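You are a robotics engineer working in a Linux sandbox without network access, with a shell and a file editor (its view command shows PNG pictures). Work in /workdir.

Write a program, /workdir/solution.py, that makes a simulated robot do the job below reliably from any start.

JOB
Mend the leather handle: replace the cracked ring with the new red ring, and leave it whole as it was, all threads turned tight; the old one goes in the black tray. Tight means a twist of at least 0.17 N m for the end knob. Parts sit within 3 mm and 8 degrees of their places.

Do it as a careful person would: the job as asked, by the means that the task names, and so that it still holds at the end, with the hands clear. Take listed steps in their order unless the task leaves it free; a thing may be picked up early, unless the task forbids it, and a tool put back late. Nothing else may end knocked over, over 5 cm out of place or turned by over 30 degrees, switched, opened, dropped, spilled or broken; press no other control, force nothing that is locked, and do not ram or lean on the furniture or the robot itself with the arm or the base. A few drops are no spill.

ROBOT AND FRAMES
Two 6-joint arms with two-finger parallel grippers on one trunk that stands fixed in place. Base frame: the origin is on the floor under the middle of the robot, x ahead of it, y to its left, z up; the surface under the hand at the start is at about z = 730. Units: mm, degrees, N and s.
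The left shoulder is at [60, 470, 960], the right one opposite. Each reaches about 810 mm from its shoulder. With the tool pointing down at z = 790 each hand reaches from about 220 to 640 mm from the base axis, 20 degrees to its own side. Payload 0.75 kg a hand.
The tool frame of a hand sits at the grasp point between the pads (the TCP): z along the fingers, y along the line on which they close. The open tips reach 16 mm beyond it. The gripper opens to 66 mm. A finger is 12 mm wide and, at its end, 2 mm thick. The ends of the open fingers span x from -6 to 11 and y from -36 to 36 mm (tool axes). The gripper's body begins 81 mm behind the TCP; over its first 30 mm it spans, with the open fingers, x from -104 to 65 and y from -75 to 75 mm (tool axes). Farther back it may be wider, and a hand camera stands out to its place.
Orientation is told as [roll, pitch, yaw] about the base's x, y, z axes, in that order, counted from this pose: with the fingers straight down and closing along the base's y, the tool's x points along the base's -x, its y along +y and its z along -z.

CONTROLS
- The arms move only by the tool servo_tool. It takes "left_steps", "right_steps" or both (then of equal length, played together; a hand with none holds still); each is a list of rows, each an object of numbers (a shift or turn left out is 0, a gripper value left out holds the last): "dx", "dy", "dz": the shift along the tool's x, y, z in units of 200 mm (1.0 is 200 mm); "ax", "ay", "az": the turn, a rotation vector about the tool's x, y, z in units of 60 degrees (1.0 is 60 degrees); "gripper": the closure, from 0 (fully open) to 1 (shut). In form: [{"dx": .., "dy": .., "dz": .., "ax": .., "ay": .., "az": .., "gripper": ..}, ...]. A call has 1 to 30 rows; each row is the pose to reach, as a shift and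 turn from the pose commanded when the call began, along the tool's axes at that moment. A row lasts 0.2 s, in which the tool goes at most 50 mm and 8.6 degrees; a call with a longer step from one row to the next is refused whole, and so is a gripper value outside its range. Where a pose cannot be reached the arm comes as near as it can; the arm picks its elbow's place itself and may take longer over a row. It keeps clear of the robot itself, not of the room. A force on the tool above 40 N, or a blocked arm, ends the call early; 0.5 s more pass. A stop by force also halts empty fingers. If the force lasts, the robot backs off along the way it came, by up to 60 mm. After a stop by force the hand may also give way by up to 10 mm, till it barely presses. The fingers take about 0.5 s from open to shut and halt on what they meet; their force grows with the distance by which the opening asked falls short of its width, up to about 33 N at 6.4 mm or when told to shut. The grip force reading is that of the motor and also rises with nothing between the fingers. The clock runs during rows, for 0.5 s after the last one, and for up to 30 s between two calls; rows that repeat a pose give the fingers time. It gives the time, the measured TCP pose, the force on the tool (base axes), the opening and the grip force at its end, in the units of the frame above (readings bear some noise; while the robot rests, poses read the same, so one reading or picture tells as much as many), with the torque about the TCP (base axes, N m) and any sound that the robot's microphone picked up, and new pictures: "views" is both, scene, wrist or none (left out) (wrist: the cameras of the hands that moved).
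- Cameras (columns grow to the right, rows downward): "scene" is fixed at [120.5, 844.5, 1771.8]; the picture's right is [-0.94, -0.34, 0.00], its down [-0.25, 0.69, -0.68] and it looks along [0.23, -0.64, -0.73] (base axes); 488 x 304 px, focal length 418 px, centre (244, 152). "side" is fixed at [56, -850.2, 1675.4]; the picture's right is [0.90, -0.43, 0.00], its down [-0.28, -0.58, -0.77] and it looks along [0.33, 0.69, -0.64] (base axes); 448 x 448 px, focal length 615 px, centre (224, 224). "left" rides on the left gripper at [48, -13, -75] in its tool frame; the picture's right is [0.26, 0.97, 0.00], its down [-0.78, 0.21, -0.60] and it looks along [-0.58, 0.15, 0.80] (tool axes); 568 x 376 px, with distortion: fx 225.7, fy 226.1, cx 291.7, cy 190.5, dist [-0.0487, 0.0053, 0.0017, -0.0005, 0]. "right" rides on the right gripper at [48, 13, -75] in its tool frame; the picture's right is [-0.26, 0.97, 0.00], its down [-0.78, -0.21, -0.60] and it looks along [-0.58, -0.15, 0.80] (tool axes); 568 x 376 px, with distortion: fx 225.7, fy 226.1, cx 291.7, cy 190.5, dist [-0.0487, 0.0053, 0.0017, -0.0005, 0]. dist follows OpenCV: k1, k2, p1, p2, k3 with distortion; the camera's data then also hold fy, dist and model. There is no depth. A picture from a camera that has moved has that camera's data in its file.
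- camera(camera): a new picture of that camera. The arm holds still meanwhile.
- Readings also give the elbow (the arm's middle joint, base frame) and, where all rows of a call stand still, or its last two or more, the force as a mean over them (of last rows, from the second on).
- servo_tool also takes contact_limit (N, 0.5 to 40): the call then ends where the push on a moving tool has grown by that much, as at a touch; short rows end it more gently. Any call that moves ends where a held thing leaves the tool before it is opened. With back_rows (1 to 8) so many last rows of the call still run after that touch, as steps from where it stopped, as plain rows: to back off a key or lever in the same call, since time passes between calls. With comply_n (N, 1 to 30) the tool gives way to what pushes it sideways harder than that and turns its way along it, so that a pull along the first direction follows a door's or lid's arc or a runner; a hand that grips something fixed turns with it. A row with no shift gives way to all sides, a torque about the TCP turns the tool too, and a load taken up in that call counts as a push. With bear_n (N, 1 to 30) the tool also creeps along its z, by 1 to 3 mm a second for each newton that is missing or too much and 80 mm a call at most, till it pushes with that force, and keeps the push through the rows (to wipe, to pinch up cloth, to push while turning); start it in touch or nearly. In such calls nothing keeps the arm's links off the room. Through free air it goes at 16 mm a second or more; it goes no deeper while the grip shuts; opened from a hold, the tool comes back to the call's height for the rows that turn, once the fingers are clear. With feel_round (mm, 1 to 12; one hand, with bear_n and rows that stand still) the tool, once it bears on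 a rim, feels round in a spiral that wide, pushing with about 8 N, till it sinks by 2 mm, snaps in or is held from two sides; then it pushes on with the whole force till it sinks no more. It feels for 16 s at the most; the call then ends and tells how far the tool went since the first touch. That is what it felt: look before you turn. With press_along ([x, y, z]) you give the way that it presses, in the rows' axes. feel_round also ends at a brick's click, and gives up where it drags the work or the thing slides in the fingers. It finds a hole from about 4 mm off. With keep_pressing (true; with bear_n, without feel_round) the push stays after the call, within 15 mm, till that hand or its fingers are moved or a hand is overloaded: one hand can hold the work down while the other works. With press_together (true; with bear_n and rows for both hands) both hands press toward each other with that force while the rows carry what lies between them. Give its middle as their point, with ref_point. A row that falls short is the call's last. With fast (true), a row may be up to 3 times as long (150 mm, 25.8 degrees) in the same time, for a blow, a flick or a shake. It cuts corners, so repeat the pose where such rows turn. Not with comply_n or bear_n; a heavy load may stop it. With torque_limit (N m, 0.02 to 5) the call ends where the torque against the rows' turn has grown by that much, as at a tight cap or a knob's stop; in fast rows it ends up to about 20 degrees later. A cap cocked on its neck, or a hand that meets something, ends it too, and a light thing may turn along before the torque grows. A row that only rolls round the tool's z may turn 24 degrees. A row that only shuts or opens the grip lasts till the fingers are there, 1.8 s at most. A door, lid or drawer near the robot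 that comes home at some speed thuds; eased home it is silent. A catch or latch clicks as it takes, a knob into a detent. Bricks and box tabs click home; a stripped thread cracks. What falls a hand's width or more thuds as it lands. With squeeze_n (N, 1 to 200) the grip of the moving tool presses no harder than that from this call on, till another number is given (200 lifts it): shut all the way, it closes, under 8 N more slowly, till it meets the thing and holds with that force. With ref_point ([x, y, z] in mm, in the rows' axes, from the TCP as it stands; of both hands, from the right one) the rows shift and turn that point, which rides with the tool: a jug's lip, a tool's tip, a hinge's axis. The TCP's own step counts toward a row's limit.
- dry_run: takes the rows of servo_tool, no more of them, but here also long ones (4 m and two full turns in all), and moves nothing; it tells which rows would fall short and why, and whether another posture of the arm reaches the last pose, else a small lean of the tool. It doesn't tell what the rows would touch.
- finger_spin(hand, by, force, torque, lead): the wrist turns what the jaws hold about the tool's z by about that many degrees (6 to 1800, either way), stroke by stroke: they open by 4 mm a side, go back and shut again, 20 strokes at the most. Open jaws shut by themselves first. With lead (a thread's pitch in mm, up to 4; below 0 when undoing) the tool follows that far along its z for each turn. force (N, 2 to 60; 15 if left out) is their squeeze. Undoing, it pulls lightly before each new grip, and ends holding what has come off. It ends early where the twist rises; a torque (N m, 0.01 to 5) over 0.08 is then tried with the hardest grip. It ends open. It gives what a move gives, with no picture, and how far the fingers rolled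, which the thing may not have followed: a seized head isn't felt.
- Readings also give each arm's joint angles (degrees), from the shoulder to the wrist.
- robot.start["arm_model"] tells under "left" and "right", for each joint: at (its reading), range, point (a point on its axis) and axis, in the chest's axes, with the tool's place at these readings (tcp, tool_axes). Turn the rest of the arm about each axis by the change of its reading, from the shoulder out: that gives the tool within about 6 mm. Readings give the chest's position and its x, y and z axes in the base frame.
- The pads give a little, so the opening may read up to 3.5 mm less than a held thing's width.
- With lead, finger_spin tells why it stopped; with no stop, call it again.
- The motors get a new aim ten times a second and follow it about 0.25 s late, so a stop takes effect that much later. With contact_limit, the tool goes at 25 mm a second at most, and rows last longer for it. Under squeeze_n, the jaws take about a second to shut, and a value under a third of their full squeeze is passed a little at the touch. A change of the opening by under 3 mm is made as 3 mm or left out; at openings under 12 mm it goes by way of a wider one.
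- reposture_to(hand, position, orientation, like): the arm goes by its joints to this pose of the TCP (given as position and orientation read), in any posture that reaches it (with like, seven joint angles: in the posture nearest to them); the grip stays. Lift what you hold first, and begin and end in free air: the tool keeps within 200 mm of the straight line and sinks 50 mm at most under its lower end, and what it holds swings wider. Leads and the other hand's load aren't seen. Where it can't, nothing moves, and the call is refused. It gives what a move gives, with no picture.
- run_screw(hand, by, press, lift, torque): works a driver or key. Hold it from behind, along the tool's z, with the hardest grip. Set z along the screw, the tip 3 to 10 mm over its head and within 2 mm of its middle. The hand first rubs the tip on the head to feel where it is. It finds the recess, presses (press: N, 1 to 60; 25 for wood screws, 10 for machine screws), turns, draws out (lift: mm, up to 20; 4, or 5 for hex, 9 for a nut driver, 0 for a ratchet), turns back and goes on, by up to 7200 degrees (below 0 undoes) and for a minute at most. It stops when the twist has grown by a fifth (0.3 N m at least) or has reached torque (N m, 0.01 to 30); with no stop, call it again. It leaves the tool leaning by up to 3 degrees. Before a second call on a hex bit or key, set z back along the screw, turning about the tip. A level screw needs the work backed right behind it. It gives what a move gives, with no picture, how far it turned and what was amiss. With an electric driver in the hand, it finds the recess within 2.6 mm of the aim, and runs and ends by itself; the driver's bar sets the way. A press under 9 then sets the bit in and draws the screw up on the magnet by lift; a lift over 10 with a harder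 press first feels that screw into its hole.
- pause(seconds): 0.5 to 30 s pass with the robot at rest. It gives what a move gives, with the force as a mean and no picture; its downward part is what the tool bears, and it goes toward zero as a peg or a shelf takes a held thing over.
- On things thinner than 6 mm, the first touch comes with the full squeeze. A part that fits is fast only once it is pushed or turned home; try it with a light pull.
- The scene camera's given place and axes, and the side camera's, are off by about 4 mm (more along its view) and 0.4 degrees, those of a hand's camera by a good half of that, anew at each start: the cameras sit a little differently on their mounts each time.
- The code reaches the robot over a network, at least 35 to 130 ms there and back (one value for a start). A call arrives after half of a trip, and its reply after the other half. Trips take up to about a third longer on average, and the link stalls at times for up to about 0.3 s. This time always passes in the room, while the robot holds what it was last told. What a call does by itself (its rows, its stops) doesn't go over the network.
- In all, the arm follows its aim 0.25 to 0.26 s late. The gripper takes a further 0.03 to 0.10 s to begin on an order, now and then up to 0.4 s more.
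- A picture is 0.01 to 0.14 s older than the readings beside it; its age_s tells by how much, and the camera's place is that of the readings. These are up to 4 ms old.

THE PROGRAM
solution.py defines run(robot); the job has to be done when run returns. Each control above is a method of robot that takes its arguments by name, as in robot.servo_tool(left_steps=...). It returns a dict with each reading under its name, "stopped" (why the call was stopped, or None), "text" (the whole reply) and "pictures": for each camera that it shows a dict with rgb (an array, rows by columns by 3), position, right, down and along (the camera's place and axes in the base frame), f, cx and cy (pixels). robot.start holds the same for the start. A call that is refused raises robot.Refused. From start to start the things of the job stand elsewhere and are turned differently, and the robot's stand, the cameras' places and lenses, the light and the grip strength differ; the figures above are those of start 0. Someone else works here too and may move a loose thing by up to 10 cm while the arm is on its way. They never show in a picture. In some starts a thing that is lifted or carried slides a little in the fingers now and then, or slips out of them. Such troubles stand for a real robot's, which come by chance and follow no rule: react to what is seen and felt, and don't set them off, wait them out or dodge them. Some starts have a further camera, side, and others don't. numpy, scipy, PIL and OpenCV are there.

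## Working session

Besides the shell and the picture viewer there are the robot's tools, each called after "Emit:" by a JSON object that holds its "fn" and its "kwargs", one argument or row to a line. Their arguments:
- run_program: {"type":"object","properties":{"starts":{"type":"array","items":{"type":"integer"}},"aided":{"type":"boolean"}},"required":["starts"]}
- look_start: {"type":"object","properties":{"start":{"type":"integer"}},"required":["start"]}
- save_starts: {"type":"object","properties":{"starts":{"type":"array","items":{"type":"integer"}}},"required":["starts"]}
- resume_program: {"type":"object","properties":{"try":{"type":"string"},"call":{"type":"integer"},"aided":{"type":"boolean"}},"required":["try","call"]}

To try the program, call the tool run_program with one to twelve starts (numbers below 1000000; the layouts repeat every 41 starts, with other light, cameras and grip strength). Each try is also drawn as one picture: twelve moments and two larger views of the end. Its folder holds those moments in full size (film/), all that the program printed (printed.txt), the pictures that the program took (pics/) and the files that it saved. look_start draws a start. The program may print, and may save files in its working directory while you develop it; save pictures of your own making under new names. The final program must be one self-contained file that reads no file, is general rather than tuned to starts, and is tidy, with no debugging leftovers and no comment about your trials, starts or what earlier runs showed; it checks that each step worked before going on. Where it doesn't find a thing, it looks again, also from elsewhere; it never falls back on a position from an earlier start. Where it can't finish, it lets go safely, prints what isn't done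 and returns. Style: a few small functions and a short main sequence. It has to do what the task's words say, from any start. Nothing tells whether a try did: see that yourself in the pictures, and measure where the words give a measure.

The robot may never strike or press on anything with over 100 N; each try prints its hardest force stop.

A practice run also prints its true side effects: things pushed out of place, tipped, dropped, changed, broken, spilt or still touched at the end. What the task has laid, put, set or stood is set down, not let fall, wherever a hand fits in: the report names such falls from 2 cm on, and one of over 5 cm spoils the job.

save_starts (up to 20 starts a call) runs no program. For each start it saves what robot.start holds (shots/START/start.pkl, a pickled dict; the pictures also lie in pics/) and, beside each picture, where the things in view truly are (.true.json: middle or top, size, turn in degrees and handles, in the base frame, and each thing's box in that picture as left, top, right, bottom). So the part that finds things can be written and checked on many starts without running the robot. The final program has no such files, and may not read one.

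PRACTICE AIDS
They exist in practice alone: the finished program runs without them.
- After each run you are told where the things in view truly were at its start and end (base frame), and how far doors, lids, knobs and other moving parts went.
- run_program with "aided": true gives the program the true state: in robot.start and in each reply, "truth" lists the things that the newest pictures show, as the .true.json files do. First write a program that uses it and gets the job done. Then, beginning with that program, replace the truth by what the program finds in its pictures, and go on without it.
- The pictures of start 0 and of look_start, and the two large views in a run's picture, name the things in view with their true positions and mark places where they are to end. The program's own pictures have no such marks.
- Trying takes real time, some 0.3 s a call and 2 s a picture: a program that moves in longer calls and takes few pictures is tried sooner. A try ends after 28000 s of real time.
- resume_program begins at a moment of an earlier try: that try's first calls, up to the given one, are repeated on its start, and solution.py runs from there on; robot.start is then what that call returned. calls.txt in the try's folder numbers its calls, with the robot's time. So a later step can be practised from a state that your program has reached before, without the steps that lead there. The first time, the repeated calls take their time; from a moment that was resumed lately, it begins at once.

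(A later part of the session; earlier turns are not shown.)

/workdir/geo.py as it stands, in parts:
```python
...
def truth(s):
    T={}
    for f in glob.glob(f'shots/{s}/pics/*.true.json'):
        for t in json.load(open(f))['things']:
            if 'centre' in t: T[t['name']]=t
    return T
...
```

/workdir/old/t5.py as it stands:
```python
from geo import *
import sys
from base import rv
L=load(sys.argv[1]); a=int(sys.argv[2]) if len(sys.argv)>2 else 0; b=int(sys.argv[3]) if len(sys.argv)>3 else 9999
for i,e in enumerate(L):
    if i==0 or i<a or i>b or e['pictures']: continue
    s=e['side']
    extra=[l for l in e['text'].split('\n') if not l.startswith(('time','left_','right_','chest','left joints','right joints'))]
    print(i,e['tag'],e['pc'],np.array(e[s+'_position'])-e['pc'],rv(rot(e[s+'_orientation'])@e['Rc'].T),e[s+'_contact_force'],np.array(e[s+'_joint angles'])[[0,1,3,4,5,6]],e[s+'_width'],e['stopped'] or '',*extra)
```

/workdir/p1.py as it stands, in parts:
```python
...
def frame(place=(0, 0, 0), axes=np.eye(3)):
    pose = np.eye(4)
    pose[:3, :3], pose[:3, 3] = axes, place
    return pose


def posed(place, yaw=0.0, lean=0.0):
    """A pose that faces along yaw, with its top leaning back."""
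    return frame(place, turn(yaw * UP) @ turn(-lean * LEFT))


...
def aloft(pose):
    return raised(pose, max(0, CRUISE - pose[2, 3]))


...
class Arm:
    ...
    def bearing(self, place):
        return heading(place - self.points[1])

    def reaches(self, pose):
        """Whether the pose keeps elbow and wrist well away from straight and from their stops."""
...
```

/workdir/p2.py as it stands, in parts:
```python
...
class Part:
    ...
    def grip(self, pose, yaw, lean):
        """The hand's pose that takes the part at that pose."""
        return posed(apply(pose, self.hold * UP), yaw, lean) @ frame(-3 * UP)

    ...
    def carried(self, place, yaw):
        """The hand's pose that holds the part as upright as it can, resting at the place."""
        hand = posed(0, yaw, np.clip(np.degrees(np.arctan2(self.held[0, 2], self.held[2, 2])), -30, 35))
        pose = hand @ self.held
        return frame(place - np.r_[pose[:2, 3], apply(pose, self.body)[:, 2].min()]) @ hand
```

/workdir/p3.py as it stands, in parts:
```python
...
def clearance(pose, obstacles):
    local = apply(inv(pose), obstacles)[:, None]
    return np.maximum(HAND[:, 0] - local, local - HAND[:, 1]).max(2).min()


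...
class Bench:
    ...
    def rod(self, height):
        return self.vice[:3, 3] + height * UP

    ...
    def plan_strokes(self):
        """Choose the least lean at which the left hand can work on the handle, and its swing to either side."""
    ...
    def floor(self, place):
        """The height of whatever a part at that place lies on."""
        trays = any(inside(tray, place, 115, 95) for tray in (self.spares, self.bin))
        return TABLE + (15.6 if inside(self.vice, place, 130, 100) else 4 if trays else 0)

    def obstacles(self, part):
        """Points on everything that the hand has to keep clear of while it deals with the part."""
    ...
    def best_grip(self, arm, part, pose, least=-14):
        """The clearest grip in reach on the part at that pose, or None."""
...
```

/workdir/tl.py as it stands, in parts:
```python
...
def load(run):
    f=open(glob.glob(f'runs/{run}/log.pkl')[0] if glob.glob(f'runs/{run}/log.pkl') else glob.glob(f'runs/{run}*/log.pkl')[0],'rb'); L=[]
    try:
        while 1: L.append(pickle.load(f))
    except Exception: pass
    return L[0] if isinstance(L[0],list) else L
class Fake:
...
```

```bash
cd /workdir && sed -n '421,$p' p3.py; cat dev.py
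```

```text
    if score > 0.4:
        bench.follow(apply(pose, ROD_TOP * UP))


def gap(bench, part, height):
    """How far the held part is above that height on the rod; endless if it is beside the rod."""
    offset = (bench.left.pose @ part.held)[:3, 3] - bench.rod(height)
    return offset[2] if norm(offset[:2]) < 6.5 else np.inf


def thread(bench, part):
    """Bring the held part's bore over the rod's tip and ease it on."""
    arm = bench.left
    for shift in (0, 1.5, -1.5):
        yaw = rod_yaw(bench, part, part.held)
        if yaw is not None:
            arm.travel(part.carried(apply(posed(bench.rod(ROD_TOP + 12), yaw), 21 * AHEAD), yaw), 2.5)
            view = arm.look()
            inspect(view, part)
            sight_rod(bench, view, part.seat)
            yaw = rod_yaw(bench, part, part.held)
        if yaw is None:
            raise Trouble(f"the {part.name} has shifted in the fingers")
        arm.settle(part.carried(apply(posed(bench.rod(ROD_TOP + 4), yaw), shift * AHEAD), yaw), 0.6)
        arm.press(14)
        note('thread', part.name, (arm.pose @ part.held)[:3, 3] - bench.rod(ROD_TOP), arm.push)  # DEV
        if gap(bench, part, ROD_TOP) > -3.5:
            arm.feel(3)
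            note('felt', part.name, (arm.pose @ part.held)[:3, 3] - bench.rod(ROD_TOP), arm.push)  # DEV
        if gap(bench, part, ROD_TOP) < -3:
            return
        arm.move(aloft(arm.pose), 10, free=False)
    raise Trouble(f"the {part.name} does not go onto the rod")


def seat(bench, part, height):
    """Slide the held part down the rod to that height, feeling round where it catches, and let go."""
    arm = bench.left
    for radius in (2, 3, 3, 0):
        arm.press(min(gap(bench, part, height), ROD_TOP - height) + 7)
        note('seat', part.name, round(gap(bench, part, height), 1), arm.push)  # DEV
        if gap(bench, part, height) < 2.2 or not radius:
            break
        arm.feel(radius)
    if part is bench.lug:  # its seat is too near the rod's shoulder for the height to tell whether it hangs there
        arm.feel(2)
    if abs(gap(bench, part, height)) > 6.5:
        raise Trouble(f"the {part.name} does not come to rest in its place")
    arm.grip(OPEN)


def knob_height(bench, turned=0.0):
    return bench.knob.seat + np.clip((bench.undone + turned) / 360, 0, THREAD)


def take_knob(bench, turned):
    """Take a new grip on the screwed-on knob, with the hand turned that far."""
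    arm, knob = bench.left, bench.knob
    if arm.width < OPEN - 4:
        arm.grip(OPEN)
    if norm(arm.pose[:2, 3] - bench.vice[:2, 3]) < 6:
        arm.move(knob.grip(frame(bench.rod(knob_height(bench) + 4)), bench.facing + turned, bench.lean), swing=22, width=OPEN)
    if not grip_on_rod(bench, knob, knob_height(bench), turned):
        retrieve(bench, knob)
        raise Trouble("the knob has left the rod")
    arm.load = None  # the thread bears it


def wind(bench, angle):
    """Turn the knob by as much of that angle as the hand's swing allows; a positive angle undoes it."""
    def room():
        return bench.swing - way * wrap(arm.yaw - bench.facing)

    arm, way = bench.left, np.sign(angle)
    if arm.width > OPEN - 4 or room() < 3:
        take_knob(bench, -way * bench.swing)
    angle = way * min(abs(angle), room())
    yaw, place = arm.yaw + angle, bench.rod(knob_height(bench, angle) + 0.4 * (way - 1))
    arm.move(bench.knob.grip(frame(place), yaw, bench.lean), swing=16 if abs(angle) > 20 else 8, free=False)
    bench.undone += angle + wrap(arm.yaw - yaw)
    note('wind', int(angle), int(bench.undone), round(arm.twist, 2), arm.reply['left_ft_torque'][2], arm.reply['left_contact_force'], arm.stopped or '')  # DEV


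def comes_off(bench):
    """Pull lightly at the gripped knob; tell whether it follows."""
    arm, start = bench.left, bench.left.pose
    for _ in range(3):
        before = arm.pose
        arm.move(raised(before, 6), 6, free=False)
        note('pull', round((arm.pose - before)[2, 3], 1), arm.push)  # DEV
        if (arm.pose - before)[2, 3] < 1.8:
            arm.move(start, 6, free=False)
            return False
    arm.load = bench.knob
    return True


def do_up(bench, until):
    """Turn the knob on until it is only that far undone, in small steps near its seat; tell whether it got tight."""
    load = surplus = 0
    while bench.undone > until + 4:
        angle = 4 if load > 0.08 else max(8, bench.undone - max(until, SLACK))
        wind(bench, -angle)
        if angle > 20 or len(bench.idle) < 3:
            bench.idle.append(bench.left.twist)
        load = bench.left.twist - np.percentile(bench.idle, 65)
        surplus = max(0, surplus + max(load - TIGHT, -0.03))  # readings are rough: several have to tell the same
        if surplus > 0.18:
            return True
    return False


def align(bench, lug, yaw):
    """Turn the lug under the slack knob until its eye points along that yaw."""
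    arm = bench.left
    for _ in range(5):
        arm.grip(OPEN)
        eye = bench.sight_lug()
        if eye is not None and abs(wrap(yaw - eye)) < 2.5:
            return
        if eye is not None and grip_on_rod(bench, lug, lug.seat):
            arm.load = None  # the rod bears it
            turned = np.clip(wrap(arm.yaw - bench.facing) + wrap(yaw - eye), -bench.swing, bench.swing)
            arm.move(lug.grip(arm.pose @ lug.held, bench.facing + turned, bench.lean), free=False)
    raise Trouble("the lug does not point the way it did")


# ---------------------------------------------------------------- the steps of the job

def unscrew(bench, knob):
    while knob.pose is None:
        if bench.undone > 360 * (THREAD + 4):
            raise Trouble("the knob does not come off")
        wind(bench, 360)
        if bench.undone > 360 * THREAD and comes_off(bench):
            lift_off(bench, knob)


def take_off(bench, part):
    if part.pose is None and seek_on_rod(bench, part):
        lift_off(bench, part)
    elif part.pose is None:
        retrieve(bench, part)


def discard(bench, part):
    arm = bench.right
    if part.pose is None or not inside(bench.bin, part.middle(part.pose), 100, 80):
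        fetch(bench, arm, part)
        park(bench, arm, part)
    bench.use(arm).travel(arm.pose @ frame((-25, 0, 70)), 12, width=66)
    bench.bin = bench.sight_bin([arm.look()])
    if not inside(bench.bin, part.middle(part.pose), 100, 80):
        raise Trouble("the cracked ring is not in the black tray")


def put_on(bench, part):
    if part.pose is None and part.held is not None and seek_on_rod(bench, part):
        bench.left.move(raised(bench.left.pose, 3), free=False)
    else:
        fetch(bench, bench.left, part)
        bench.undone = 360 * THREAD
        thread(bench, part)
    seat(bench, part, knob_height(bench) if part is bench.knob else part.seat)


def screw_on(bench, knob):
    put_on(bench, knob)
    do_up(bench, 360 * (THREAD - 2))
    if comes_off(bench):
        raise Trouble("the knob has not caught its thread")


def tighten(bench, knob):
    """Do the knob up tight. It drags the lug along a little, so the lug is set that much ahead."""
    yaw = bench.eye + 1.5
    if do_up(bench, SLACK):
        bench.undone = 0
    for _ in range(4):
        while bench.undone < SLACK - 8:
            wind(bench, SLACK - bench.undone)
        align(bench, bench.lug, yaw)
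        if not do_up(bench, -360 * 3):
            raise Trouble(f"the {knob.name} does not get tight")
        bench.undone = 0
        bench.left.grip(OPEN)
        eye = bench.sight_lug()
        if eye is None:
            break
        if abs(wrap(bench.eye - eye)) < 3.5:
            return
        yaw += wrap(bench.eye - eye)
    raise Trouble("the lug does not point the way it did")


def let_go(bench):
    """Set down whatever is held, and open the hands."""
    for arm in (bench.left, bench.right):
        if arm.load:
            arm.move(aloft(arm.pose), 14, free=False)
            inspect(arm.look(), arm.load)
            park(bench, arm, arm.load)
        if arm.width < OPEN - 4:
            arm.grip(OPEN)


def withdraw(bench):
    bench.use(bench.right)
    bench.use(bench.left)


def attempt(bench, step, *parts):
    """Do a step, starting it afresh with empty hands after any trouble; tell whether it got done."""
    for bench.tries in range(len(TURNS)):
        try:
            let_go(bench)
            note('STEP', step.__name__, [p.name for p in parts], bench.left.reply['time'])  # DEV
            step(bench, *parts)
            return True
        except Exception as trouble:
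            note('TROUBLE', trouble if isinstance(trouble, Trouble) else traceback.format_exc())  # DEV
            print(f"{wording(step, *parts)}: {trouble}")
    return False


def wording(step, *parts):
    return " the ".join([step.__name__.replace("_", " ")] + [part.name for part in parts])


def run(robot):
    bench = Bench(robot)
    plan = [(Bench.survey,), (unscrew, bench.knob)]
    plan += [(take_off, part) for part in [*bench.stack, bench.cracked]]
    plan += [(discard, bench.cracked)]
    plan += [(put_on, part) for part in [bench.red, *bench.stack[::-1]]]
    plan += [(screw_on, bench.knob), (tighten, bench.knob)]
    while plan and attempt(bench, *plan[0]):
        plan.pop(0)
    attempt(bench, withdraw)
    print("Not done: " + "; ".join(wording(*step) for step in plan) if plan else "The handle is mended.")


# ---- development wrapper ----
import pickle, sys, traceback, time
np.set_printoptions(precision=1, suppress=True, linewidth=200)
LOG = []
class Spy:
    def __init__(s, robot): s.r = robot; s.start = robot.start; s.Refused = robot.Refused; s.f = open('log.pkl', 'wb'); s.keep(dict(robot.start, call='start', where=''))
    def keep(s, e): LOG.append(e); pickle.dump(e, s.f); s.f.flush()
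    def __getattr__(s, name):
        def call(**kw):
            r = getattr(s.r, name)(**kw)
            f = sys._getframe(1); w = []; st = {}
            while f and f.f_code.co_name != 'run':
                w.append(f.f_code.co_name); a = f.f_locals.get('self')
                if isinstance(a, Arm) and 'side' not in st: st.update(side=a.side, origin=a.origin[:3, 3].copy(), offset=np.copy(a.offset), mount=a.mount.copy(), sag=a.sag.copy(), joints=a.joints.copy(), width=a.width, load=a.load and a.load.name, aim=a.aim.copy())
                if f.f_code.co_name == 'play' and 'path' in f.f_locals: st['goal'] = f.f_locals['path'][-1]
                p = f.f_locals.get('part')
                if p is not None and 'part' not in st and hasattr(p, 'name'): st['part'] = {k: np.copy(v) if isinstance(v, np.ndarray) else v for k, v in vars(p).items() if k in ('name', 'pose', 'held', 'seat')}
                a = f.f_locals.get('bench', a)
                if hasattr(a, 'vice') and a.vice is not None: st['vice'] = a.vice.copy(); st['poses'] = {p.name: p.pose.copy() for p in a.parts if p.pose is not None}; st['trays'] = a.spares, a.bin
                f = f.f_back
            s.keep(dict(r, call=name, args=kw, where='<'.join(w), wall=time.time(), cpu=time.process_time(), **st)); return r
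        return call
def things(r): return {x['name']: x for x in r.get('truth', []) if 'centre' in x}
def extra(r): return [l for l in r['text'].split('\n') if not l.startswith(('time','left_','right_','chest','left joints','right joints'))]
def say(*a): print(f'[{len(LOG) - 1}]', *a)
def note(*a): print(f'[{len(LOG) - 1}]', *a, file=open('notes.txt', 'a'))
_main = globals().get('main') or run
def run(robot):
    try: _main(Spy(robot))
    except Exception: print(traceback.format_exc()[-900:])
```

```bash
cd /workdir && cat t5.py t5.sh; cat tl.py; cat geo.py; cat ed.py; nproc; ls runs
```

```text
import tl,time,pickle,traceback
from tl import *
tl.note=lambda *a:None
for s in range(int(sys.argv[1]),int(sys.argv[2])):
    L=[pickle.load(open(f'shots/{s}/start.pkl','rb'))]; T=truth(s)
    b=Bench(Fake(L)); t0=time.process_time(); out=[]
    P=lambda n,z=730:posed([*T[n]['centre'][:2],z],T[n]['yaw'])
    b.vice=posed([*T['cracked ring']['centre'][:2],730],T['handle vice']['yaw']); b.eye=T['handle vice']['yaw']
    b.vice=frame((float(sys.argv[3]),float(sys.argv[4]),0))@b.vice
    b.spares=P('spares tray') if 'spares tray' in T else None; b.bin=P('black tray') if 'black tray' in T else None; b.red.pose=P('red ring',734) if 'red ring' in T else None
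    try:
        b.plan_strokes(); out+=[b.rod(0)[:2],b.lean,b.swing]
        for p in [b.knob,*b.stack,b.cracked]:
            pose=frame(b.rod(p.seat)); yaw=b.facing
            if p is b.lug:
                eye=heading(b.vice[:3,0]); across=wrap(2*(eye-yaw))/2
                pose,yaw=pose@posed(0,eye),yaw+across-np.clip(across,-22,22)
            g=p.grip(pose,yaw,max(b.lean,25*(p is b.cracked)))
            if not(b.left.reaches(g) and b.left.reaches(aloft(g))): out+=['UNREACH',p.name]
            p.held=inv(g)@pose; t=time.process_time()
            place,yaw=free_spot(b,b.left,p,b.right if p is b.cracked else b.left)
            p.pose=p.carried(place,yaw)@p.held
            out+=[p.name[:3],(place-b.rod(0))[:2].astype(int),int(wrap(yaw-b.left.bearing(place))),f'{time.process_time()-t:.1f}s' if time.process_time()-t>.5 else '']
        b.cracked.pose=None
        for p in [b.red,*b.stack[::-1],b.knob]:
            if p.pose is None: continue
            g=b.best_grip(b.left,p,p.pose)
            if g is None: out+=['NOGRIP',p.name]; continue
            if clearance(g,b.obstacles(p))<0: out+=['tight',p.name,int(clearance(g,b.obstacles(p)))]
            if rod_yaw(b,p,inv(g)@p.pose) is None: out+=['NOYAW',p.name]
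            p.pose=None
    except Trouble as e: out.append(e)
    print(s,*out,round(time.process_time()-t0,1),flush=True)
for o in "$@"; do python3 t5.py 0 40 $o > "/tmp/t5_$o.txt" & done; wait
for o in "$@"; do echo "== $o"; grep -E "UNREACH|NOGRIP|NOYAW|tight|no room|reach" "/tmp/t5_$o.txt" | sed -E 's/(kno|lug|fer|bro|upp|gre|low) \[[^]]*\] -?[0-9]+ //g' | cut -c1-200; done
import sys,pickle,glob,numpy as np,cv2,os
exec(''.join(open(f).read() for f in ('p1.py','p2.py','p3.py') if os.path.exists(f)))
from geo import tile,save,truth
np.set_printoptions(precision=1,suppress=True,linewidth=220)
def load(run):
    f=open(glob.glob(f'runs/{run}/log.pkl')[0] if glob.glob(f'runs/{run}/log.pkl') else glob.glob(f'runs/{run}*/log.pkl')[0],'rb'); L=[]
    try:
        while 1: L.append(pickle.load(f))
    except Exception: pass
    return L[0] if isinstance(L[0],list) else L
class Fake:
    def __init__(s,L): s.start=L[0]
def extra(r): return [l for l in r['text'].split('\n') if not l.startswith(('time','left_','right_','chest','left joints','right joints'))]
def things(r): return {x['name']: x for x in r.get('truth', []) if 'centre' in x}
def view(L,i):
    e=L[i]; side=list(e['pictures'])[0]; a=Arm(Fake(L),side)
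    a.shift(e.get('origin',np.zeros(3))); a.read(next(x for x in L[i::-1] if side+'_position' in x))
    if 'offset' in e:
        a.offset=e['offset']; a.mount=e['mount'] if 'sag' in e else inv(TIPS)@e['mount']
    return View(a,e['pictures'][side])
def draw(v,items=(),crop=(150,0,430,230),s=2,text=''):
    im=cv2.resize(np.uint8(np.clip(v.rgb*np.where(v.blind,1.0,1)[...,None],0,255))[crop[1]:crop[3],crop[0]:crop[2]],None,fx=s,fy=s,interpolation=cv2.INTER_CUBIC)
    for model,pose in items:
        for u in (v.project(v.outline(model,pose)[0],pose)-crop[:2]+.5)*s-.5: cv2.circle(im,tuple(np.int32(u*16)),8,(0,255,255),-1,cv2.LINE_AA,4)
    im=im[::-1,::-1].copy(); cv2.putText(im,text,(3,14),0,.5,(255,255,0)); return im
def show(L,idx,crop=(150,0,430,230),s=2,cols=3,f='v/a.png'):
    save(f,tile([draw(view(L,i),(),crop,s,f"{i} {L[i]['where'][5:30]}") for i in idx],cols))
if __name__=='__main__':
    L=load(sys.argv[1]); A={s:Arm(Fake(L),s) for s in('left','right')}
    if sys.argv[2]=='show':
        idx=[i for i,e in enumerate(L) if i and e['pictures']]; show(L,eval(sys.argv[3]),*eval(sys.argv[4]) if len(sys.argv)>4 else [])
        sys.exit()
    for i in range(int(sys.argv[2]),min(len(L),int(sys.argv[3])+1)):
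        e=L[i]
        if 'left_position' not in e: print(i,e['where'][:30]); continue
        s=e.get('side','left'); a=A[s]; a.shift(e.get('origin',np.zeros(3))-a.origin[:3,3]); a.read(e); a.offset=e.get('offset',a.offset); o=[]
        if 'goal' in e: o=['err',(a.pose-a.forward(e['goal']))[:3,3]]
        print(i,s[0],int(e['time']),e['where'].replace('send<','').replace('play<','')[:22],a.pose[:3,3],round(heading(a.pose[:3,0])),*o,'F',np.round(e[s+'_contact_force']).astype(int),e[s+'_ft_torque'][2],'w',a.width,*[x[:70] for x in extra(e)])
import numpy as np, cv2, pickle, json, glob
from scipy.spatial.transform import Rotation as Rot
R0=np.diag([-1.,1,-1])
def rot(rpy): return Rot.from_euler('xyz',rpy,degrees=True).as_matrix()@R0
def KD(p):
    K=np.array([[p['f'],0,p['cx']],[0,p.get('fy',p['f']),p['cy']],[0,0,1.]])
    return K,np.array(p.get('dist',np.zeros(5)),float)
def axes(p):
    A=np.array([p['right'],p['down'],p['along']]).T
    u,_,v=np.linalg.svd(A); return u@v
def projc(p,c):
    K,D=KD(p)
    x=c[...,0]/c[...,2]; y=c[...,1]/c[...,2]; r=x*x+y*y
    g=1+D[0]*r+D[1]*r*r+D[4]*r**3
    u=x*g+2*D[2]*x*y+D[3]*(r+2*x*x); v=y*g+D[2]*(r+2*y*y)+2*D[3]*x*y
    return np.stack([K[0,0]*u+K[0,2],K[1,1]*v+K[1,2]],-1)
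def proj(p,X,R=None,t=None):
    R=axes(p) if R is None else R; t=np.array(p['position']) if t is None else t
    return projc(p,(np.asarray(X,float)-t)@R)
def top(p,z,x0,x1,y0,y1,res,R=None,t=None):
    xs=np.arange(x1,x0,-res); ys=np.arange(y1,y0,-res)
    X=np.stack([*np.meshgrid(xs,ys,indexing='ij'),np.full((len(xs),len(ys)),z)],-1)
    uv=proj(p,X,R,t).astype(np.float32)
    return cv2.remap(p['rgb'],uv[...,0],uv[...,1],cv2.INTER_CUBIC)
def truth(s):
    T={}
    for f in glob.glob(f'shots/{s}/pics/*.true.json'):
        for t in json.load(open(f))['things']:
            if 'centre' in t: T[t['name']]=t
    return T
def tile(ims,cols):
    h=max(i.shape[0] for i in ims); w=max(i.shape[1] for i in ims)
    rows=(len(ims)+cols-1)//cols
    M=np.zeros((rows*h,cols*w,3),np.uint8)
    for k,i in enumerate(ims): M[k//cols*h:k//cols*h+i.shape[0],k%cols*w:k%cols*w+i.shape[1]]=i
    return M
def save(f,im): cv2.imwrite(f,im[...,::-1])
def load(run):
    L=pickle.load(open(glob.glob(f'runs/{run}*/log.pkl')[0],'rb')); out=[]
    for e in L:
        out.append(dict({k:v for k,v in (out[-1] if out else {}).items() if k!='pictures'},**e))
    return out
np.set_printoptions(precision=1,suppress=True,linewidth=200)
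class Ed:
    def __init__(s,f): s.f=f; s.s=open(f).read()
    def rep(s,a,b):
        assert s.s.count(a)==1,(s.s.count(a),a)
        s.s=s.s.replace(a,b)
    def block(s,a,b,new):
        assert s.s.count(a)==1,a
        i=s.s.index(a); j=s.s.index(b,i) if b else len(s.s)
        s.s=s.s[:i]+new+s.s[j:]
    def save(s): open(s.f,'w').write(s.s)
2
003_start0
004_start7
005_start4
006_start13
006_start20
007_start13
008_start13
008_start4
008_start7
009_start13
010_start13
010_start20
011_start13
012_start0
012_start1
012_start4
012_start7
013_start43
013_start44
013_start46
013_start47
013_start49
013_start51
013_start53
013_start57
013_start58
013_start60
014_start0
014_start10
014_start16
014_start2
014_start21
014_start3
014_start30
014_start35
014_start4
014_start5
014_start53
014_start7
```

```bash
cd /workdir && cat > t9.py <<'E'
import tl,time,pickle
from tl import *
tl.note=lambda *a:None
for s in map(int,sys.argv[1:]):
    L=[pickle.load(open(f'shots/{s}/start.pkl','rb'))]; T=truth(s)
    b=Bench(Fake(L))
    P=lambda n,z=730:posed([*T[n]['centre'][:2],z],T[n]['yaw'])
    b.vice=posed([*T['cracked ring']['centre'][:2],730],T['handle vice']['yaw']); b.eye=T['handle vice']['yaw']
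    b.spares=P('spares tray'); b.bin=P('black tray'); b.red.pose=P('red ring',734)
    b.plan_strokes()
    print(s,{k:(np.round(v['centre'][:2]).tolist(),round(v['yaw'])) for k,v in T.items() if 'ring' not in k or k=='red ring'},b.lean,b.swing)
    p=b.cracked; pose=frame(b.rod(p.seat)); g=p.grip(pose,b.facing,25); p.held=inv(g)@pose
    ob=b.obstacles(p)
    ys=np.arange(260,-221,-15)
    print('    '+''.join(f'{y:4d}' for y in ys))
    for x in range(540,215,-20):
        row=''
        for y in ys:
            pl=np.array([x,y,730.]); d=norm((ob-pl)[:,:2],axis=1).min()
            if d<30 or b.floor(pl)>730: row+='   #'; continue
            l=max([clearance(q,ob) for yaw in b.left.bearing(pl)+np.arange(-90,91,15) for q in [p.carried(pl,yaw)] if b.left.reaches(q) and b.left.reaches(aloft(q))],default=-99)
            r=b.best_grip(b.right,p,frame(pl),0) if l>0 else None
            row+='   .' if l==-99 else '   c' if l<=0 else '   L' if r is None else f'{int(min(l,99)):3d}'+('*' if d<44 else ' ')
        print(f'{x:4d}'+row)
E
python3 t9.py 1 10 21
```

```text
1 {'handle vice': ([374.0, 62.0], -96), 'red ring': ([342.0, 347.0], -77), 'ferrule': ([373.0, 63.0], -96), 'strap lug': ([372.0, 52.0], -96), 'end knob': ([373.0, 63.0], -96), 'spares tray': ([342.0, 347.0], -77), 'black tray': ([419.0, -240.0], -101)} 0 110
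     260 245 230 215 200 185 170 155 140 125 110  95  80  65  50  35  20   5 -10 -25 -40 -55 -70 -85-100-115-130-145-160-175-190-205-220
 540   #   #   #   #   #   #   #   #   #   #   #   #   #   #   #   #   #   #   #   #   #   #   #   #   #   #   #   #   #   #   #   #   #
 520   c   c   c   c   c   c   c   c   c   c   c   c   c   c   c   c   .   .   .   .   .   .   .   .   .   .   .   .   .   .   .   .   .
 500   L   L   L   L   L   L   L   c   c   c   c   c   c   c   c   c   c   .   .   .   .   .   .   .   .   .   .   .   .   #   #   #   #
 480   L   L   L   L   L   L   L   L   L   L   L   L   L   c   c   c   c   c   .   .   .   .   .   .   .   .   .   .   .   #   #   #   #
 460   L   L   L   L   L   L   L   L   L   c   c   c   c   c   c   c   c   c   c   c   .   .   .   .   .   .   .   .   #   #   #   #   #
 440   L   L   L   L   L   L   L   L   #   #   #   #   #   #   #   #   #   #   #   c   c   .   .   .   .   .   .   .   #   #   #   #   #
 420   L   L   L   L   L   L   L   L   #   #   #   #   #   #   #   #   #   #   #   #   c   c   .   .   .   .   .   .   #   #   #   #   #
 400   L   L   L   L   L   L   L   #   #   #   #   #   #   #   #   #   #   #   #   #   c   c   .   .   .   .   .   .   #   #   #   #   #
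 380   L   L   L   L   L   L   L   #   #   #   #   #   #   #   #   #   #   #   #   #   c   c   c   .   .   .   .   #   #   #   #   #   #
 360   L   L   L   L   L   L   L   #   #   #   #   #   #   #   #   #   #   #   #   #   c   c  1    c   .   .   .   .   #   #   #   #   #
 340   #   L   L   L   L   L   L   #   #   #   #   #   #   #   #   #   #   #   #   #   c   c   c   c   c   .   .   .   .   .   .   .   .
 320   #   L   L   L   L   L   L   #   #   #   #   #   #   #   #   #   #   #   #   #   c   c   c   c   c   .   .   .   .   .   .   .   .
 300   #   L   L   L   L   L   L   L   L   #   #   #   #   #   #   #   #   #   #   c   c   c   c   c   c   c   .   .   .   .   .   .   .
 280   L   L   L   L   L   L   L   L   L   c   c   c   c   c   c   c   c   c   c   c   c   c   c   c   c   c   .   .   .   .   .   .   .
 260   c   c   c   c   c   L   c   L   c   L   c   c   c   c   c   c   c   c   c   c   c   c   c   c   c   c   c   .   .   .   .   .   .
 240   c   c   c   c   c   c   c   c   c   c   c   c   c   c   c   c   c   c   c   c   c   c   c   c   c   c   c   .   .   .   .   .   .
 220   #   #   #   #   #   #   #   #   #   #   #   #   #   #   #   #   #   #   #   #   #   #   #   #   #   #   #   #   #   #   #   #   #
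10 {'handle vice': ([385.0, 9.0], -87), 'red ring': ([354.0, 296.0], -67), 'ferrule': ([384.0, 9.0], -87), 'strap lug': ([384.0, -2.0], -87), 'end knob': ([384.0, 9.0], -87), 'black tray': ([376.0, -293.0], -85), 'spares tray': ([354.0, 296.0], -67)} 20 62
     260 245 230 215 200 185 170 155 140 125 110  95  80  65  50  35  20   5 -10 -25 -40 -55 -70 -85-100-115-130-145-160-175-190-205-220
 540   #   #   #   #   #   #   #   #   #   #   #   #   #   #   #   #   #   #   #   #   #   #   #   #   #   #   #   #   #   #   #   #   #
 520   c   c   c   c   c   c   c   c   c   c   c   c   c   c   c   c   .   .   .   .   .   .   .   .   .   .   .   .   .   .   .   .   .
 500   L   L   L   L   L   L   L   L   L   L   L   c   c   c   c   c   c   .   .   .   .   .   .   .   .   .   .   .   .   .   .   .   .
 480   L   L   L   L   L   L   L   L   L   L   L   L   L   L   L   c   c   c   .   .   .   .   .   .   .   .   .   .   .   .   .   .   .
 460   L   L   L   L   L   L   L   L   L   L   L   L   #   #   #   #   #   #   #   #   #   #   #   .   .   .   .   .   .   .   .   .   .
 440   #   #   L   L   L   L   L   L   L   L   L   #   #   #   #   #   #   #   #   #   #   #   #   .   .   .   .   .   .   .   .   .   #
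 420   #   #   #   L   L   L   L   L   L   L   L   #   #   #   #   #   #   #   #   #   #   #   #   .   .   .   .   .   .   .   .   #   #
 400   #   #   #   L   L   L   L   L   L   L   L   #   #   #   #   #   #   #   #   #   #   #   #   #   .   .   .   .   .   .   .   #   #
 380   #   #   #   #   L   L   L   L   L   L   L   #   #   #   #   #   #   #   #   #   #   #   #   #   .   .   .   .   .   .   .   #   #
 360   #   #   #   #   L   L   L   L   L   L   L   #   #   #   #   #   #   #   #   #   #   #   #   #   .   .   .   .   .   .   .   .   #
 340   #   #   #   #   #   L   L   L   L   L   L   #   #   #   #   #   #   #   #   #   #   #   #   #   c   .   .   .   .   .   .   .   #
 320   #   #   #   #   #   L   L   L   L   L   L   #   #   #   #   #   #   #   #   #   #   #   #   c   c   .   .   .   .   .   .   .   #
 300   #   #   #   L   L   L   L   L   L   L   L   L   L   c   c   c   c   c   c   c   c   c   c   c   c   c   .   .   .   .   .   .   .
 280   L   L   L   L   L   L   L   L   L   L   L   L   L   L   c   c   c   c   c   c   c   c   c   c   c   c   .   .   .   .   .   .   .
 260   c   c   c   c   c   L   c   L   c   L   L   L   L   c   c   c   c   c   c   c   c   c   c   c   c   c   c   .   .   .   .   .   .
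 240   c   c   c   c   c   c   c   c   c   c   c   c   c   c   c   c   c   c   c   c   c   c   c   c   c   c   c   .   .   .   .   .   .
 220   #   #   #   #   #   #   #   #   #   #   #   #   #   #   #   #   #   #   #   #   #   #   #   #   #   #   #   #   #   #   #   #   #
21 {'handle vice': ([371.0, 8.0], -94), 'red ring': ([349.0, 306.0], -99), 'ferrule': ([370.0, 8.0], -94), 'strap lug': ([369.0, -2.0], -94), 'end knob': ([370.0, 8.0], -94), 'black tray': ([390.0, -289.0], -90), 'spares tray': ([349.0, 306.0], -99), 'leaflet': ([669.0, -46.0], -90)} 14 70
     260 245 230 215 200 185 170 155 140 125 110  95  80  65  50  35  20   5 -10 -25 -40 -55 -70 -85-100-115-130-145-160-175-190-205-220
 540   #   #   #   #   #   #   #   #   #   #   #   #   #   #   #   #   #   #   #   #   #   #   #   #   #   #   #   #   #   #   #   #   #
 520   c   c   c   c   c   c   c   c   c   c   c   c   c   c   c   c   .   .   .   .   .   .   .   .   .   .   .   .   .   .   .   .   .
 500   L   L   L   L   L   L   L   L   L   L   L   c   c   c   c   c   c   .   .   .   .   .   .   .   .   .   .   .   .   .   .   .   .
 480   L   L   L   L   L   L   L   L   L   L   L   L   L   L   L   L   L   c   .   .   .   .   .   .   .   .   .   .   .   .   .   .   .
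 460   L   L   L   L   L   L   L   L   L   L   L   L   L   L   c   c   c   c   c   c   .   .   .   .   .   .   .   .   .   .   .   .   #
 440   L   L   L   L   L   L   L   L   L   L   L   L   #   #   #   #   #   #   #   #   #   #   #   .   .   .   .   .   .   .   .   #   #
 420   #   L   L   L   L   L   L   L   L   L   L   #   #   #   #   #   #   #   #   #   #   #   #   #   .   .   .   .   .   .   .   #   #
 400   #   #   #   #   L   L   L   L   L   L   L   #   #   #   #   #   #   #   #   #   #   #   #   #   .   .   .   .   .   .   .   #   #
 380   #   #   #   #   L   L   L   L   L   L   L   #   #   #   #   #   #   #   #   #   #   #   #   #   .   .   .   .   .   .   .   #   #
 360   #   #   #   L   L   L   L   L   L   L   L   #   #   #   #   #   #   #   #   #   #   #   #   #   .   .   .   .   .   .   .   #   #
 340   #   #   #   L   L   L   L   L   L   L   L   #   #   #   #   #   #   #   #   #   #   #   #   c   c   .   .   .   .   .   .   #   #
 320   #   #   #   L   L   L   L   L   L   L   L   #   #   #   #   #   #   #   #   #   #   #   #   c   c   .   .   .   .   .   .   .   #
 300   #   #   #   L   L   L   L   L   L   L   L   c   #   #   #   #   #   #   #   #   #   #   #   c   c   c   .   .   .   .   .   .   .
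 280   #   #   #   L   L   L   L   L   L   L   L   L   L   L   c   c   c   c   c   c   c   c   c   c   c   c   .   .   .   .   .   .   .
 260   c   c   c   c   c   L   c   L   c   L   L   L   L   c   c   c   c   c   c   c   c   c   c   c   c   c   c   .   .   .   .   .   .
 240   c   c   c   c   c   c   c   c   c   c   c   c   c   c   c   c   c   c   c   c   c   c   c   c   c   c   c   .   .   .   .   .   .
 220   #   #   #   #   #   #   #   #   #   #   #   #   #   #   #   #   #   #   #   #   #   #   #   #   #   #   #   #   #   #   #   #   #
```

```bash
cd /workdir && grep -n "def grip_on_rod" -A48 solution.py; grep -n "def take_off" -A22 solution.py; grep -n "cracked" runs/014_start10/notes.txt runs/014_start21/notes.txt | head -40
```

```text
911:def grip_on_rod(bench, arm, part, height, turned=0.0):
912-    """Grip the part at that height on the rod; tell whether it is there."""
913-    pose, yaw = frame(bench.rod(height)), bench.use(arm).bearing(bench.rod(0)) + turned
914-    if part is bench.lug:
915-        eye = bench.sight_lug()
916-        if eye is None:
917-            return False
918-        across = wrap(2 * (eye - yaw)) / 2
919-        pose, yaw = pose @ posed(0, eye), yaw + across - np.clip(across, -22, 22)
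920-    grip = part.grip(pose, yaw, STRETCH if part is bench.cracked else bench.lean)
921-    if steps(aloft(arm.pose), aloft(grip), 5, 10) > 1:
922-        arm.travel(aloft(grip), width=OPEN)
923-    arm.settle(grip, 1.2, width=OPEN)
924-    if clasp(arm, part, pose):
925-        return True
926-    arm.grip(OPEN)
927-    return False
928-
929-
930-def seek_on_rod(bench, arm, part):
931-    """Grip the part if it is on the rod. One that has slipped may hang on the rod's shoulder."""
932-    heights = [part.seat] if part.held is None else [ROD_SHOULDER, part.seat]
933-    return any(grip_on_rod(bench, arm, part, height) for height in ([knob_height(bench)] if part is bench.knob else heights))
934-
935-
936-def lift_off(bench, arm, part):
937-    arm.move(aloft(arm.pose), 14, free=False)
938-    park(bench, arm, part)
939-
940-
941-def sight_rod(bench, view, bare, span):
942-    """Where the rod's tip is; bare is the height from which the rod is uncovered."""
943-    rod = [(lathe([(3, bare), (3, ROD_TOP - 1), (2.2, ROD_TOP)]), [lathe([(3, bare)])])]
944-    score, start = view.match(rod, bench.vice, span)
945-    pose = view.fit(rod, bench.vice, frame(bench.rod(ROD_TOP)), np.array([1, 1, 0.05, 0.3, 0.3, 0.05]) * span / 7, (2, 1.5), start)
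946-    note('rod', round(score, 2), round(view.match(FOOT, bench.vice, 2)[0], 2), apply(pose, ROD_TOP * UP) - bench.rod(ROD_TOP))  # DEV
947-    return apply(pose if score > 0.4 else bench.vice, ROD_TOP * UP)
948-
949-
950-def thread(bench, part):
951-    """Bring the held part's bore over the rod's tip and ease it on."""
952-    arm = bench.left
953-    for shift in (0, 1.2, -1.2):
954-        yaw = rod_yaw(bench, part, part.held)
955-        if yaw is not None:
956-            arm.travel(part.carried(apply(posed(bench.rod(ROD_TOP + 10), yaw), 20 * AHEAD), yaw), 2.5)
957-            view = arm.look()
958-            inspect(view, part)
959-            yaw = rod_yaw(bench, part, part.held)
1079:def take_off(bench, part):
1080-    arm = bench.left
1081-    if part.pose is not None:
1082-        return
1083-    if part is bench.cracked and bench.right.reaches(posed(bench.rod(226), bench.right.bearing(bench.rod(0)), STRETCH)):
1084-        arm = bench.use(bench.right)
1085-        arm.shift(bench.rod(ROD_TOP) - sight_rod(bench, bench.face_handle(arm, 0, 222), part.seat + part.height, 24))
1086-    if seek_on_rod(bench, arm, part):
1087-        lift_off(bench, arm, part)
1088-    else:
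1089-        bench.search(part)
1090-
1091-
1092-def discard(bench, part):
1093-    arm = bench.right
1094-    if part.pose is None or not inside(bench.bin, part.middle(part.pose), 100, 80):
1095-        fetch(bench, arm, part)
1096-        park(bench, arm, part)
1097-    bench.use(arm).travel(arm.pose @ frame((-25, 0, 70)), 12, width=66)
1098-    bench.bin = bench.sight_bin([arm.look()])
1099-    if not inside(bench.bin, part.middle(part.pose), 100, 80):
1100-        raise Trouble("the cracked ring is not in the black tray")
1101-
runs/014_start10/notes.txt:83:[234] STEP take_off ['cracked ring'] 472.5
runs/014_start10/notes.txt:85:[243] clasp cracked ring 24.1 [-5.7 -4.1 -6.7]
runs/014_start10/notes.txt:88:[252] down cracked ring [3.1 1.3 2. ] -0.7
runs/014_start10/notes.txt:89:[256] cracked ring shows 0.79 [0.22, 0.03] [ 376.2 -287.5  755.6] 1
runs/014_start10/notes.txt:90:[256] STEP discard ['cracked ring'] 477.7
runs/014_start21/notes.txt:83:[236] STEP take_off ['cracked ring'] 474.1
runs/014_start21/notes.txt:85:[245] clasp cracked ring 21.3 [-2.9 -7.3 -5.8]
runs/014_start21/notes.txt:90:[253] down cracked ring [ 2.1 -0.1  4.4] 2.2
runs/014_start21/notes.txt:91:[257] cracked ring shows 0.72 [0.24, 0.07] [ 396.  -260.6  739. ] 0
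runs/014_start21/notes.txt:92:[257] STEP discard ['cracked ring'] 479.2
```

```bash
cd /workdir && sed -i 's/r=b.best_grip(b.right,p,frame(pl),0) if l>0 else None/r=b.best_grip(b.right,p,frame(pl),-12) if l>-12 else None/; s/if l<=0 else/if l<=-12 else/; s/int(min(l,99))/int(min(l,clearance(r,ob)))/; s/range(540,215,-20)/range(420,245,-10)/; s/ys=np.arange(260,-221,-15)/ys=np.arange(200,-130,-10)/' t9.py && python3 t9.py 1 10 21 | cut -c1-140
```

```text
1 {'handle vice': ([374.0, 62.0], -96), 'red ring': ([342.0, 347.0], -77), 'ferrule': ([373.0, 63.0], -96), 'strap lug': ([372.0, 52.0], -96
     200 190 180 170 160 150 140 130 120 110 100  90  80  70  60  50  40  30  20  10   0 -10 -20 -30 -40 -50 -60 -70 -80 -90-100-110-120
 420   L   L   L   L   L   #   #   #   #   #   #   #   #   #   #   #   #   #   #   #   #   #   #   #   c   c   .   .   .   .   .   .   .
 410   L   L   L   L   L   #   #   #   #   #   #   #   #   #   #   #   #   #   #   #   #   #   #   #   c   c   c   .   .   .   .   .   .
 400   L   L   L   L   L   #   #   #   #   #   #   #   #   #   #   #   #   #   #   #   #   #   #   #   c   c   c   .   .   .   .   .   .
 390   L   L   L   L   L   #   #   #   #   #   #   #   #   #   #   #   #   #   #   #   #   #   #   #   c   c   c   c   .   .   .   .   .
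 380   L   L   L   L   L   #   #   #   #   #   #   #   #   #   #   #   #   #   #   #   #   #   #   #   c   c   c   c   c   .   .   .   .
 370   L   L   L   L   L   #   #   #   #   #   #   #   #   #   #   #   #   #   #   #   #   #   #   #   c -9  -9   0 -10    .   .   .   .
 360   L   L   L   L   L   #   #   #   #   #   #   #   #   #   #   #   #   #   #   #   #   #   #   #   c -7  -4   1  -5    c   .   .   .
 350   L   L   L   L   #   #   #   #   #   #   #   #   #   #   #   #   #   #   #   #   #   #   #   c   c -4  -2  -2   0  -3    .   .   .
 340   L   L   L   L   #   #   #   #   #   #   #   #   #   #   #   #   #   #   #   #   #   #   #   c-11* -8  -5  -7  -2  -6  -3    .   .
 330   L   L   L   L   #   #   #   #   #   #   #   #   #   #   #   #   #   #   #   #   #   #   #   c   c -7 -11  -7  -5  -4   0    .   .
 320   L   L   L   L   #   #   #   #   #   #   #   #   #   #   #   #   #   #   #   #   #   #   #   c-11* -9  -8  -5  -9  -5  -5  -8    .
 310   L   L   L   L   L   #   #   #   #   #   #   #   #   #   #   #   #   #   #   #   #   #   #   c   c   c   c   c   c-10    c   c   .
 300   L   L   L   L   L   L   L   #   #   #   #   #   #   #   #   #   #   #   #   #   #   #   #   c-11 -10  -9  -8  -8  -7  -7  -6    .
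 290   L   L   L   L   L   L   L   L   L   L   L   c   c   c   c   c   c   #   #   #   #   #-11*   c-10  -9 -10  -7  -7  -8  -5  -6  -6 
 280   L   L   L   L   L   L   L   L   L   L -8  -8  -8  -8* -9* -9*-10*-11*   c   c   c   c   c   c   c   c   c   c   c   c   c   c   c
 270   L   L   L   L   L   L   L   L   L   L   L   L   L   L   L   L   L-11    c-11 -10    c-11 -11    c   c   c   c   c   c   c   c   c
 260   L   L   L   L   L   L   L   L   L   L   L   L   L   L   L   c   c-11    c   c   c   c   c   c   c   c   c   c   c   c-10    c   c
 250   L   L   L   L   L   L   L   L   L   L   L   L   L   L   c   c   c   c   c   c   c   c   c   c   c   c   c   c-11    c   c   c   c
10 {'handle vice': ([385.0, 9.0], -87), 'red ring': ([354.0, 296.0], -67), 'ferrule': ([384.0, 9.0], -87), 'strap lug': ([384.0, -2.0], -87)
     200 190 180 170 160 150 140 130 120 110 100  90  80  70  60  50  40  30  20  10   0 -10 -20 -30 -40 -50 -60 -70 -80 -90-100-110-120
 420   L   L   L   L   L   L   L   L   L   L   #   #   #   #   #   #   #   #   #   #   #   #   #   #   #   #   #   #   #   .   .   .   .
 410   L   L   L   L   L   L   L   L   L   L   #   #   #   #   #   #   #   #   #   #   #   #   #   #   #   #   #   #   #   .   .   .   .
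 400   L   L   L   L   L   L   L   L   L   L   #   #   #   #   #   #   #   #   #   #   #   #   #   #   #   #   #   #   #   .   .   .   .
 390   L   L   L   L   L   L   L   L   L   L   #   #   #   #   #   #   #   #   #   #   #   #   #   #   #   #   #   #   #   .   .   .   .
 380   L   L   L   L   L   L   L   L   L   L   #   #   #   #   #   #   #   #   #   #   #   #   #   #   #   #   #   #   #   .   .   .   .
 370   L   L   L   L   L   L   L   L-10    L   #   #   #   #   #   #   #   #   #   #   #   #   #   #   #   #   #   #   #   .   .   .   .
 360   L   L   L   L   L   L   L   L -8 -11*   #   #   #   #   #   #   #   #   #   #   #   #   #   #   #   #   #   #   #   c   .   .   .
 350   #   L   L   L   L   L   L   L   L   L   #   #   #   #   #   #   #   #   #   #   #   #   #   #   #   #   #   #   #   c   .   .   .
 340   #   L   L   L   L   L   L   L   L   L   #   #   #   #   #   #   #   #   #   #   #   #   #   #   #   #   #   #   # -9*   c   .   .
 330   #   L   L   L   L   L   L   L   L   L   #   #   #   #   #   #   #   #   #   #   #   #   #   #   #   #   #   #   #-10* -6*   .   .
 320   #   L   L   L   L   L   L   L   L   L   L   #   #   #   #   #   #   #   #   #   #   #   #   #   #   #   #   #   # -5* -5  -8    .
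 310   L   L   L   L   L   L   L   L   L   L -7*   #   #   #   #   #   #   #   #   #   #   #   #   #   #   #   #   #   c-10*   c-11    .
 300   L   L   L   L   L   L   L   L   L   L -7* -6* -5* -9* -7* -9*   L   c   c   c   c   c   c   c-10* -9* -7* -6* -5* -5  -6  -5    c
 290   L   L   L   L   L   L   L   L   L   L -4  -4  -4* -4* -5* -5* -5* -6* -7* -8  -9 -10 -10 -11 -10  -9 -10  -7  -7  -8  -5  -6  -6 
 280   L   L   L   L   L   L   L   L   L   L -5  -5  -6  -7  -6  -6  -8  -8  -8  -8  -7  -8  -3  -3  -4  -5  -7  -9 -11    c   c   c   c
 270   L   L   L   L   L   L   L   L   L   L   L   L   L   L   L   L   L   L   L   L -9  -5  -8 -10 -11 -10    c-10  -9 -11  -9 -11    c
 260   L   L   L   L   L   L   L   L   L   L   L   L   L   L   L   L   L   L   L-10  -8    c-10    c   c-11    c   c   c   c   c   c   c
 250   L   L   L   L   L   L   L   L   L   L   L   L   L   L   L   L   L   L   L   L   c -9    c   c   c   c   c   c   c   c   c   c   c
21 {'handle vice': ([371.0, 8.0], -94), 'red ring': ([349.0, 306.0], -99), 'ferrule': ([370.0, 8.0], -94), 'strap lug': ([369.0, -2.0], -94)
     200 190 180 170 160 150 140 130 120 110 100  90  80  70  60  50  40  30  20  10   0 -10 -20 -30 -40 -50 -60 -70 -80 -90-100-110-120
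 420   L   L   L   L   L   L   L   L   L   L   L   #   #   #   #   #   #   #   #   #   #   #   #   #   #   #   #   #   #   .   .   .   .
 410   L   L   L   L   L   L   L   L   L   L   #   #   #   #   #   #   #   #   #   #   #   #   #   #   #   #   #   #   #   .   .   .   .
 400   L   L   L   L   L   L   L   L   L   L   #   #   #   #   #   #   #   #   #   #   #   #   #   #   #   #   #   #   #   .   .   .   .
 390   L   L   L   L   L   L   L   L   L   L   #   #   #   #   #   #   #   #   #   #   #   #   #   #   #   #   #   #   #   .   .   .   .
 380   L   L   L   L   L   L   L   L   L   L   #   #   #   #   #   #   #   #   #   #   #   #   #   #   #   #   #   #   #   .   .   .   .
 370   L   L   L   L   L   L   L   L   L   L   #   #   #   #   #   #   #   #   #   #   #   #   #   #   #   #   #   #   #   .   .   .   .
 360   L   L   L   L   L   L   L   L   L   L   #   #   #   #   #   #   #   #   #   #   #   #   #   #   #   #   #   #   #   c   .   .   .
 350   L   L   L   L   L   L   L   L   L   L   #   #   #   #   #   #   #   #   #   #   #   #   #   #   #   #   #   #   #   c   .   .   .
 340   L   L   L   L   L   L   L   L   L   L   #   #   #   #   #   #   #   #   #   #   #   #   #   #   #   #   #   #   #   c   c   .   .
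 330   L   L   L   L   L   L   L   L   L   L   #   #   #   #   #   #   #   #   #   #   #   #   #   #   #   #   #   #   #   c   c   .   .
 320   L   L   L   L   L   L   L   L   L   L   #   #   #   #   #   #   #   #   #   #   #   #   #   #   #   #   #   #   #   c   c -9    .
 310   L   L   L   L   L   L   L   L   L   L   #   #   #   #   #   #   #   #   #   #   #   #   #   #   #   #   #   #   #-10*   c   c   .
 300   L   L   L   L   L   L   L   L   L   L   L   #   #   #   #   #   #   #   #   #   #   #   #   #   #   #   #   #   c   c   c   c   .
 290   L   L   L   L   L   L   L   L   L   L   L   L   L   L-11*   L   c   c   c   c   #   #   #   #   #   #   #-11*-10* -9  -9  -8  -8 
 280   L   L   L   L   L   L   L   L   L   L-10  -9  -9  -9  -9* -9*-10*-10*-11*   c   c   c   c   c   c   c   c   c   c   c   c   c   c
 270   L   L   L   L   L   L   L   L   L   L   L   L   L   L   L   L   L   L   L   L   L   c-11 -10 -11 -11    c   c   c   c   c   c   c
 260   L   L   L   L   L   L   L   L   L   L   L   L   L   L   L   L   L   L   L   c   c   c-10    c   c   c   c   c   c   c   c   c   c
 250   L   L   L   L   L   L   L   L   L   L   L   L   L   L   L   L   L   L   L   L   c   c   c   c   c   c   c   c   c   c   c   c   c
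```

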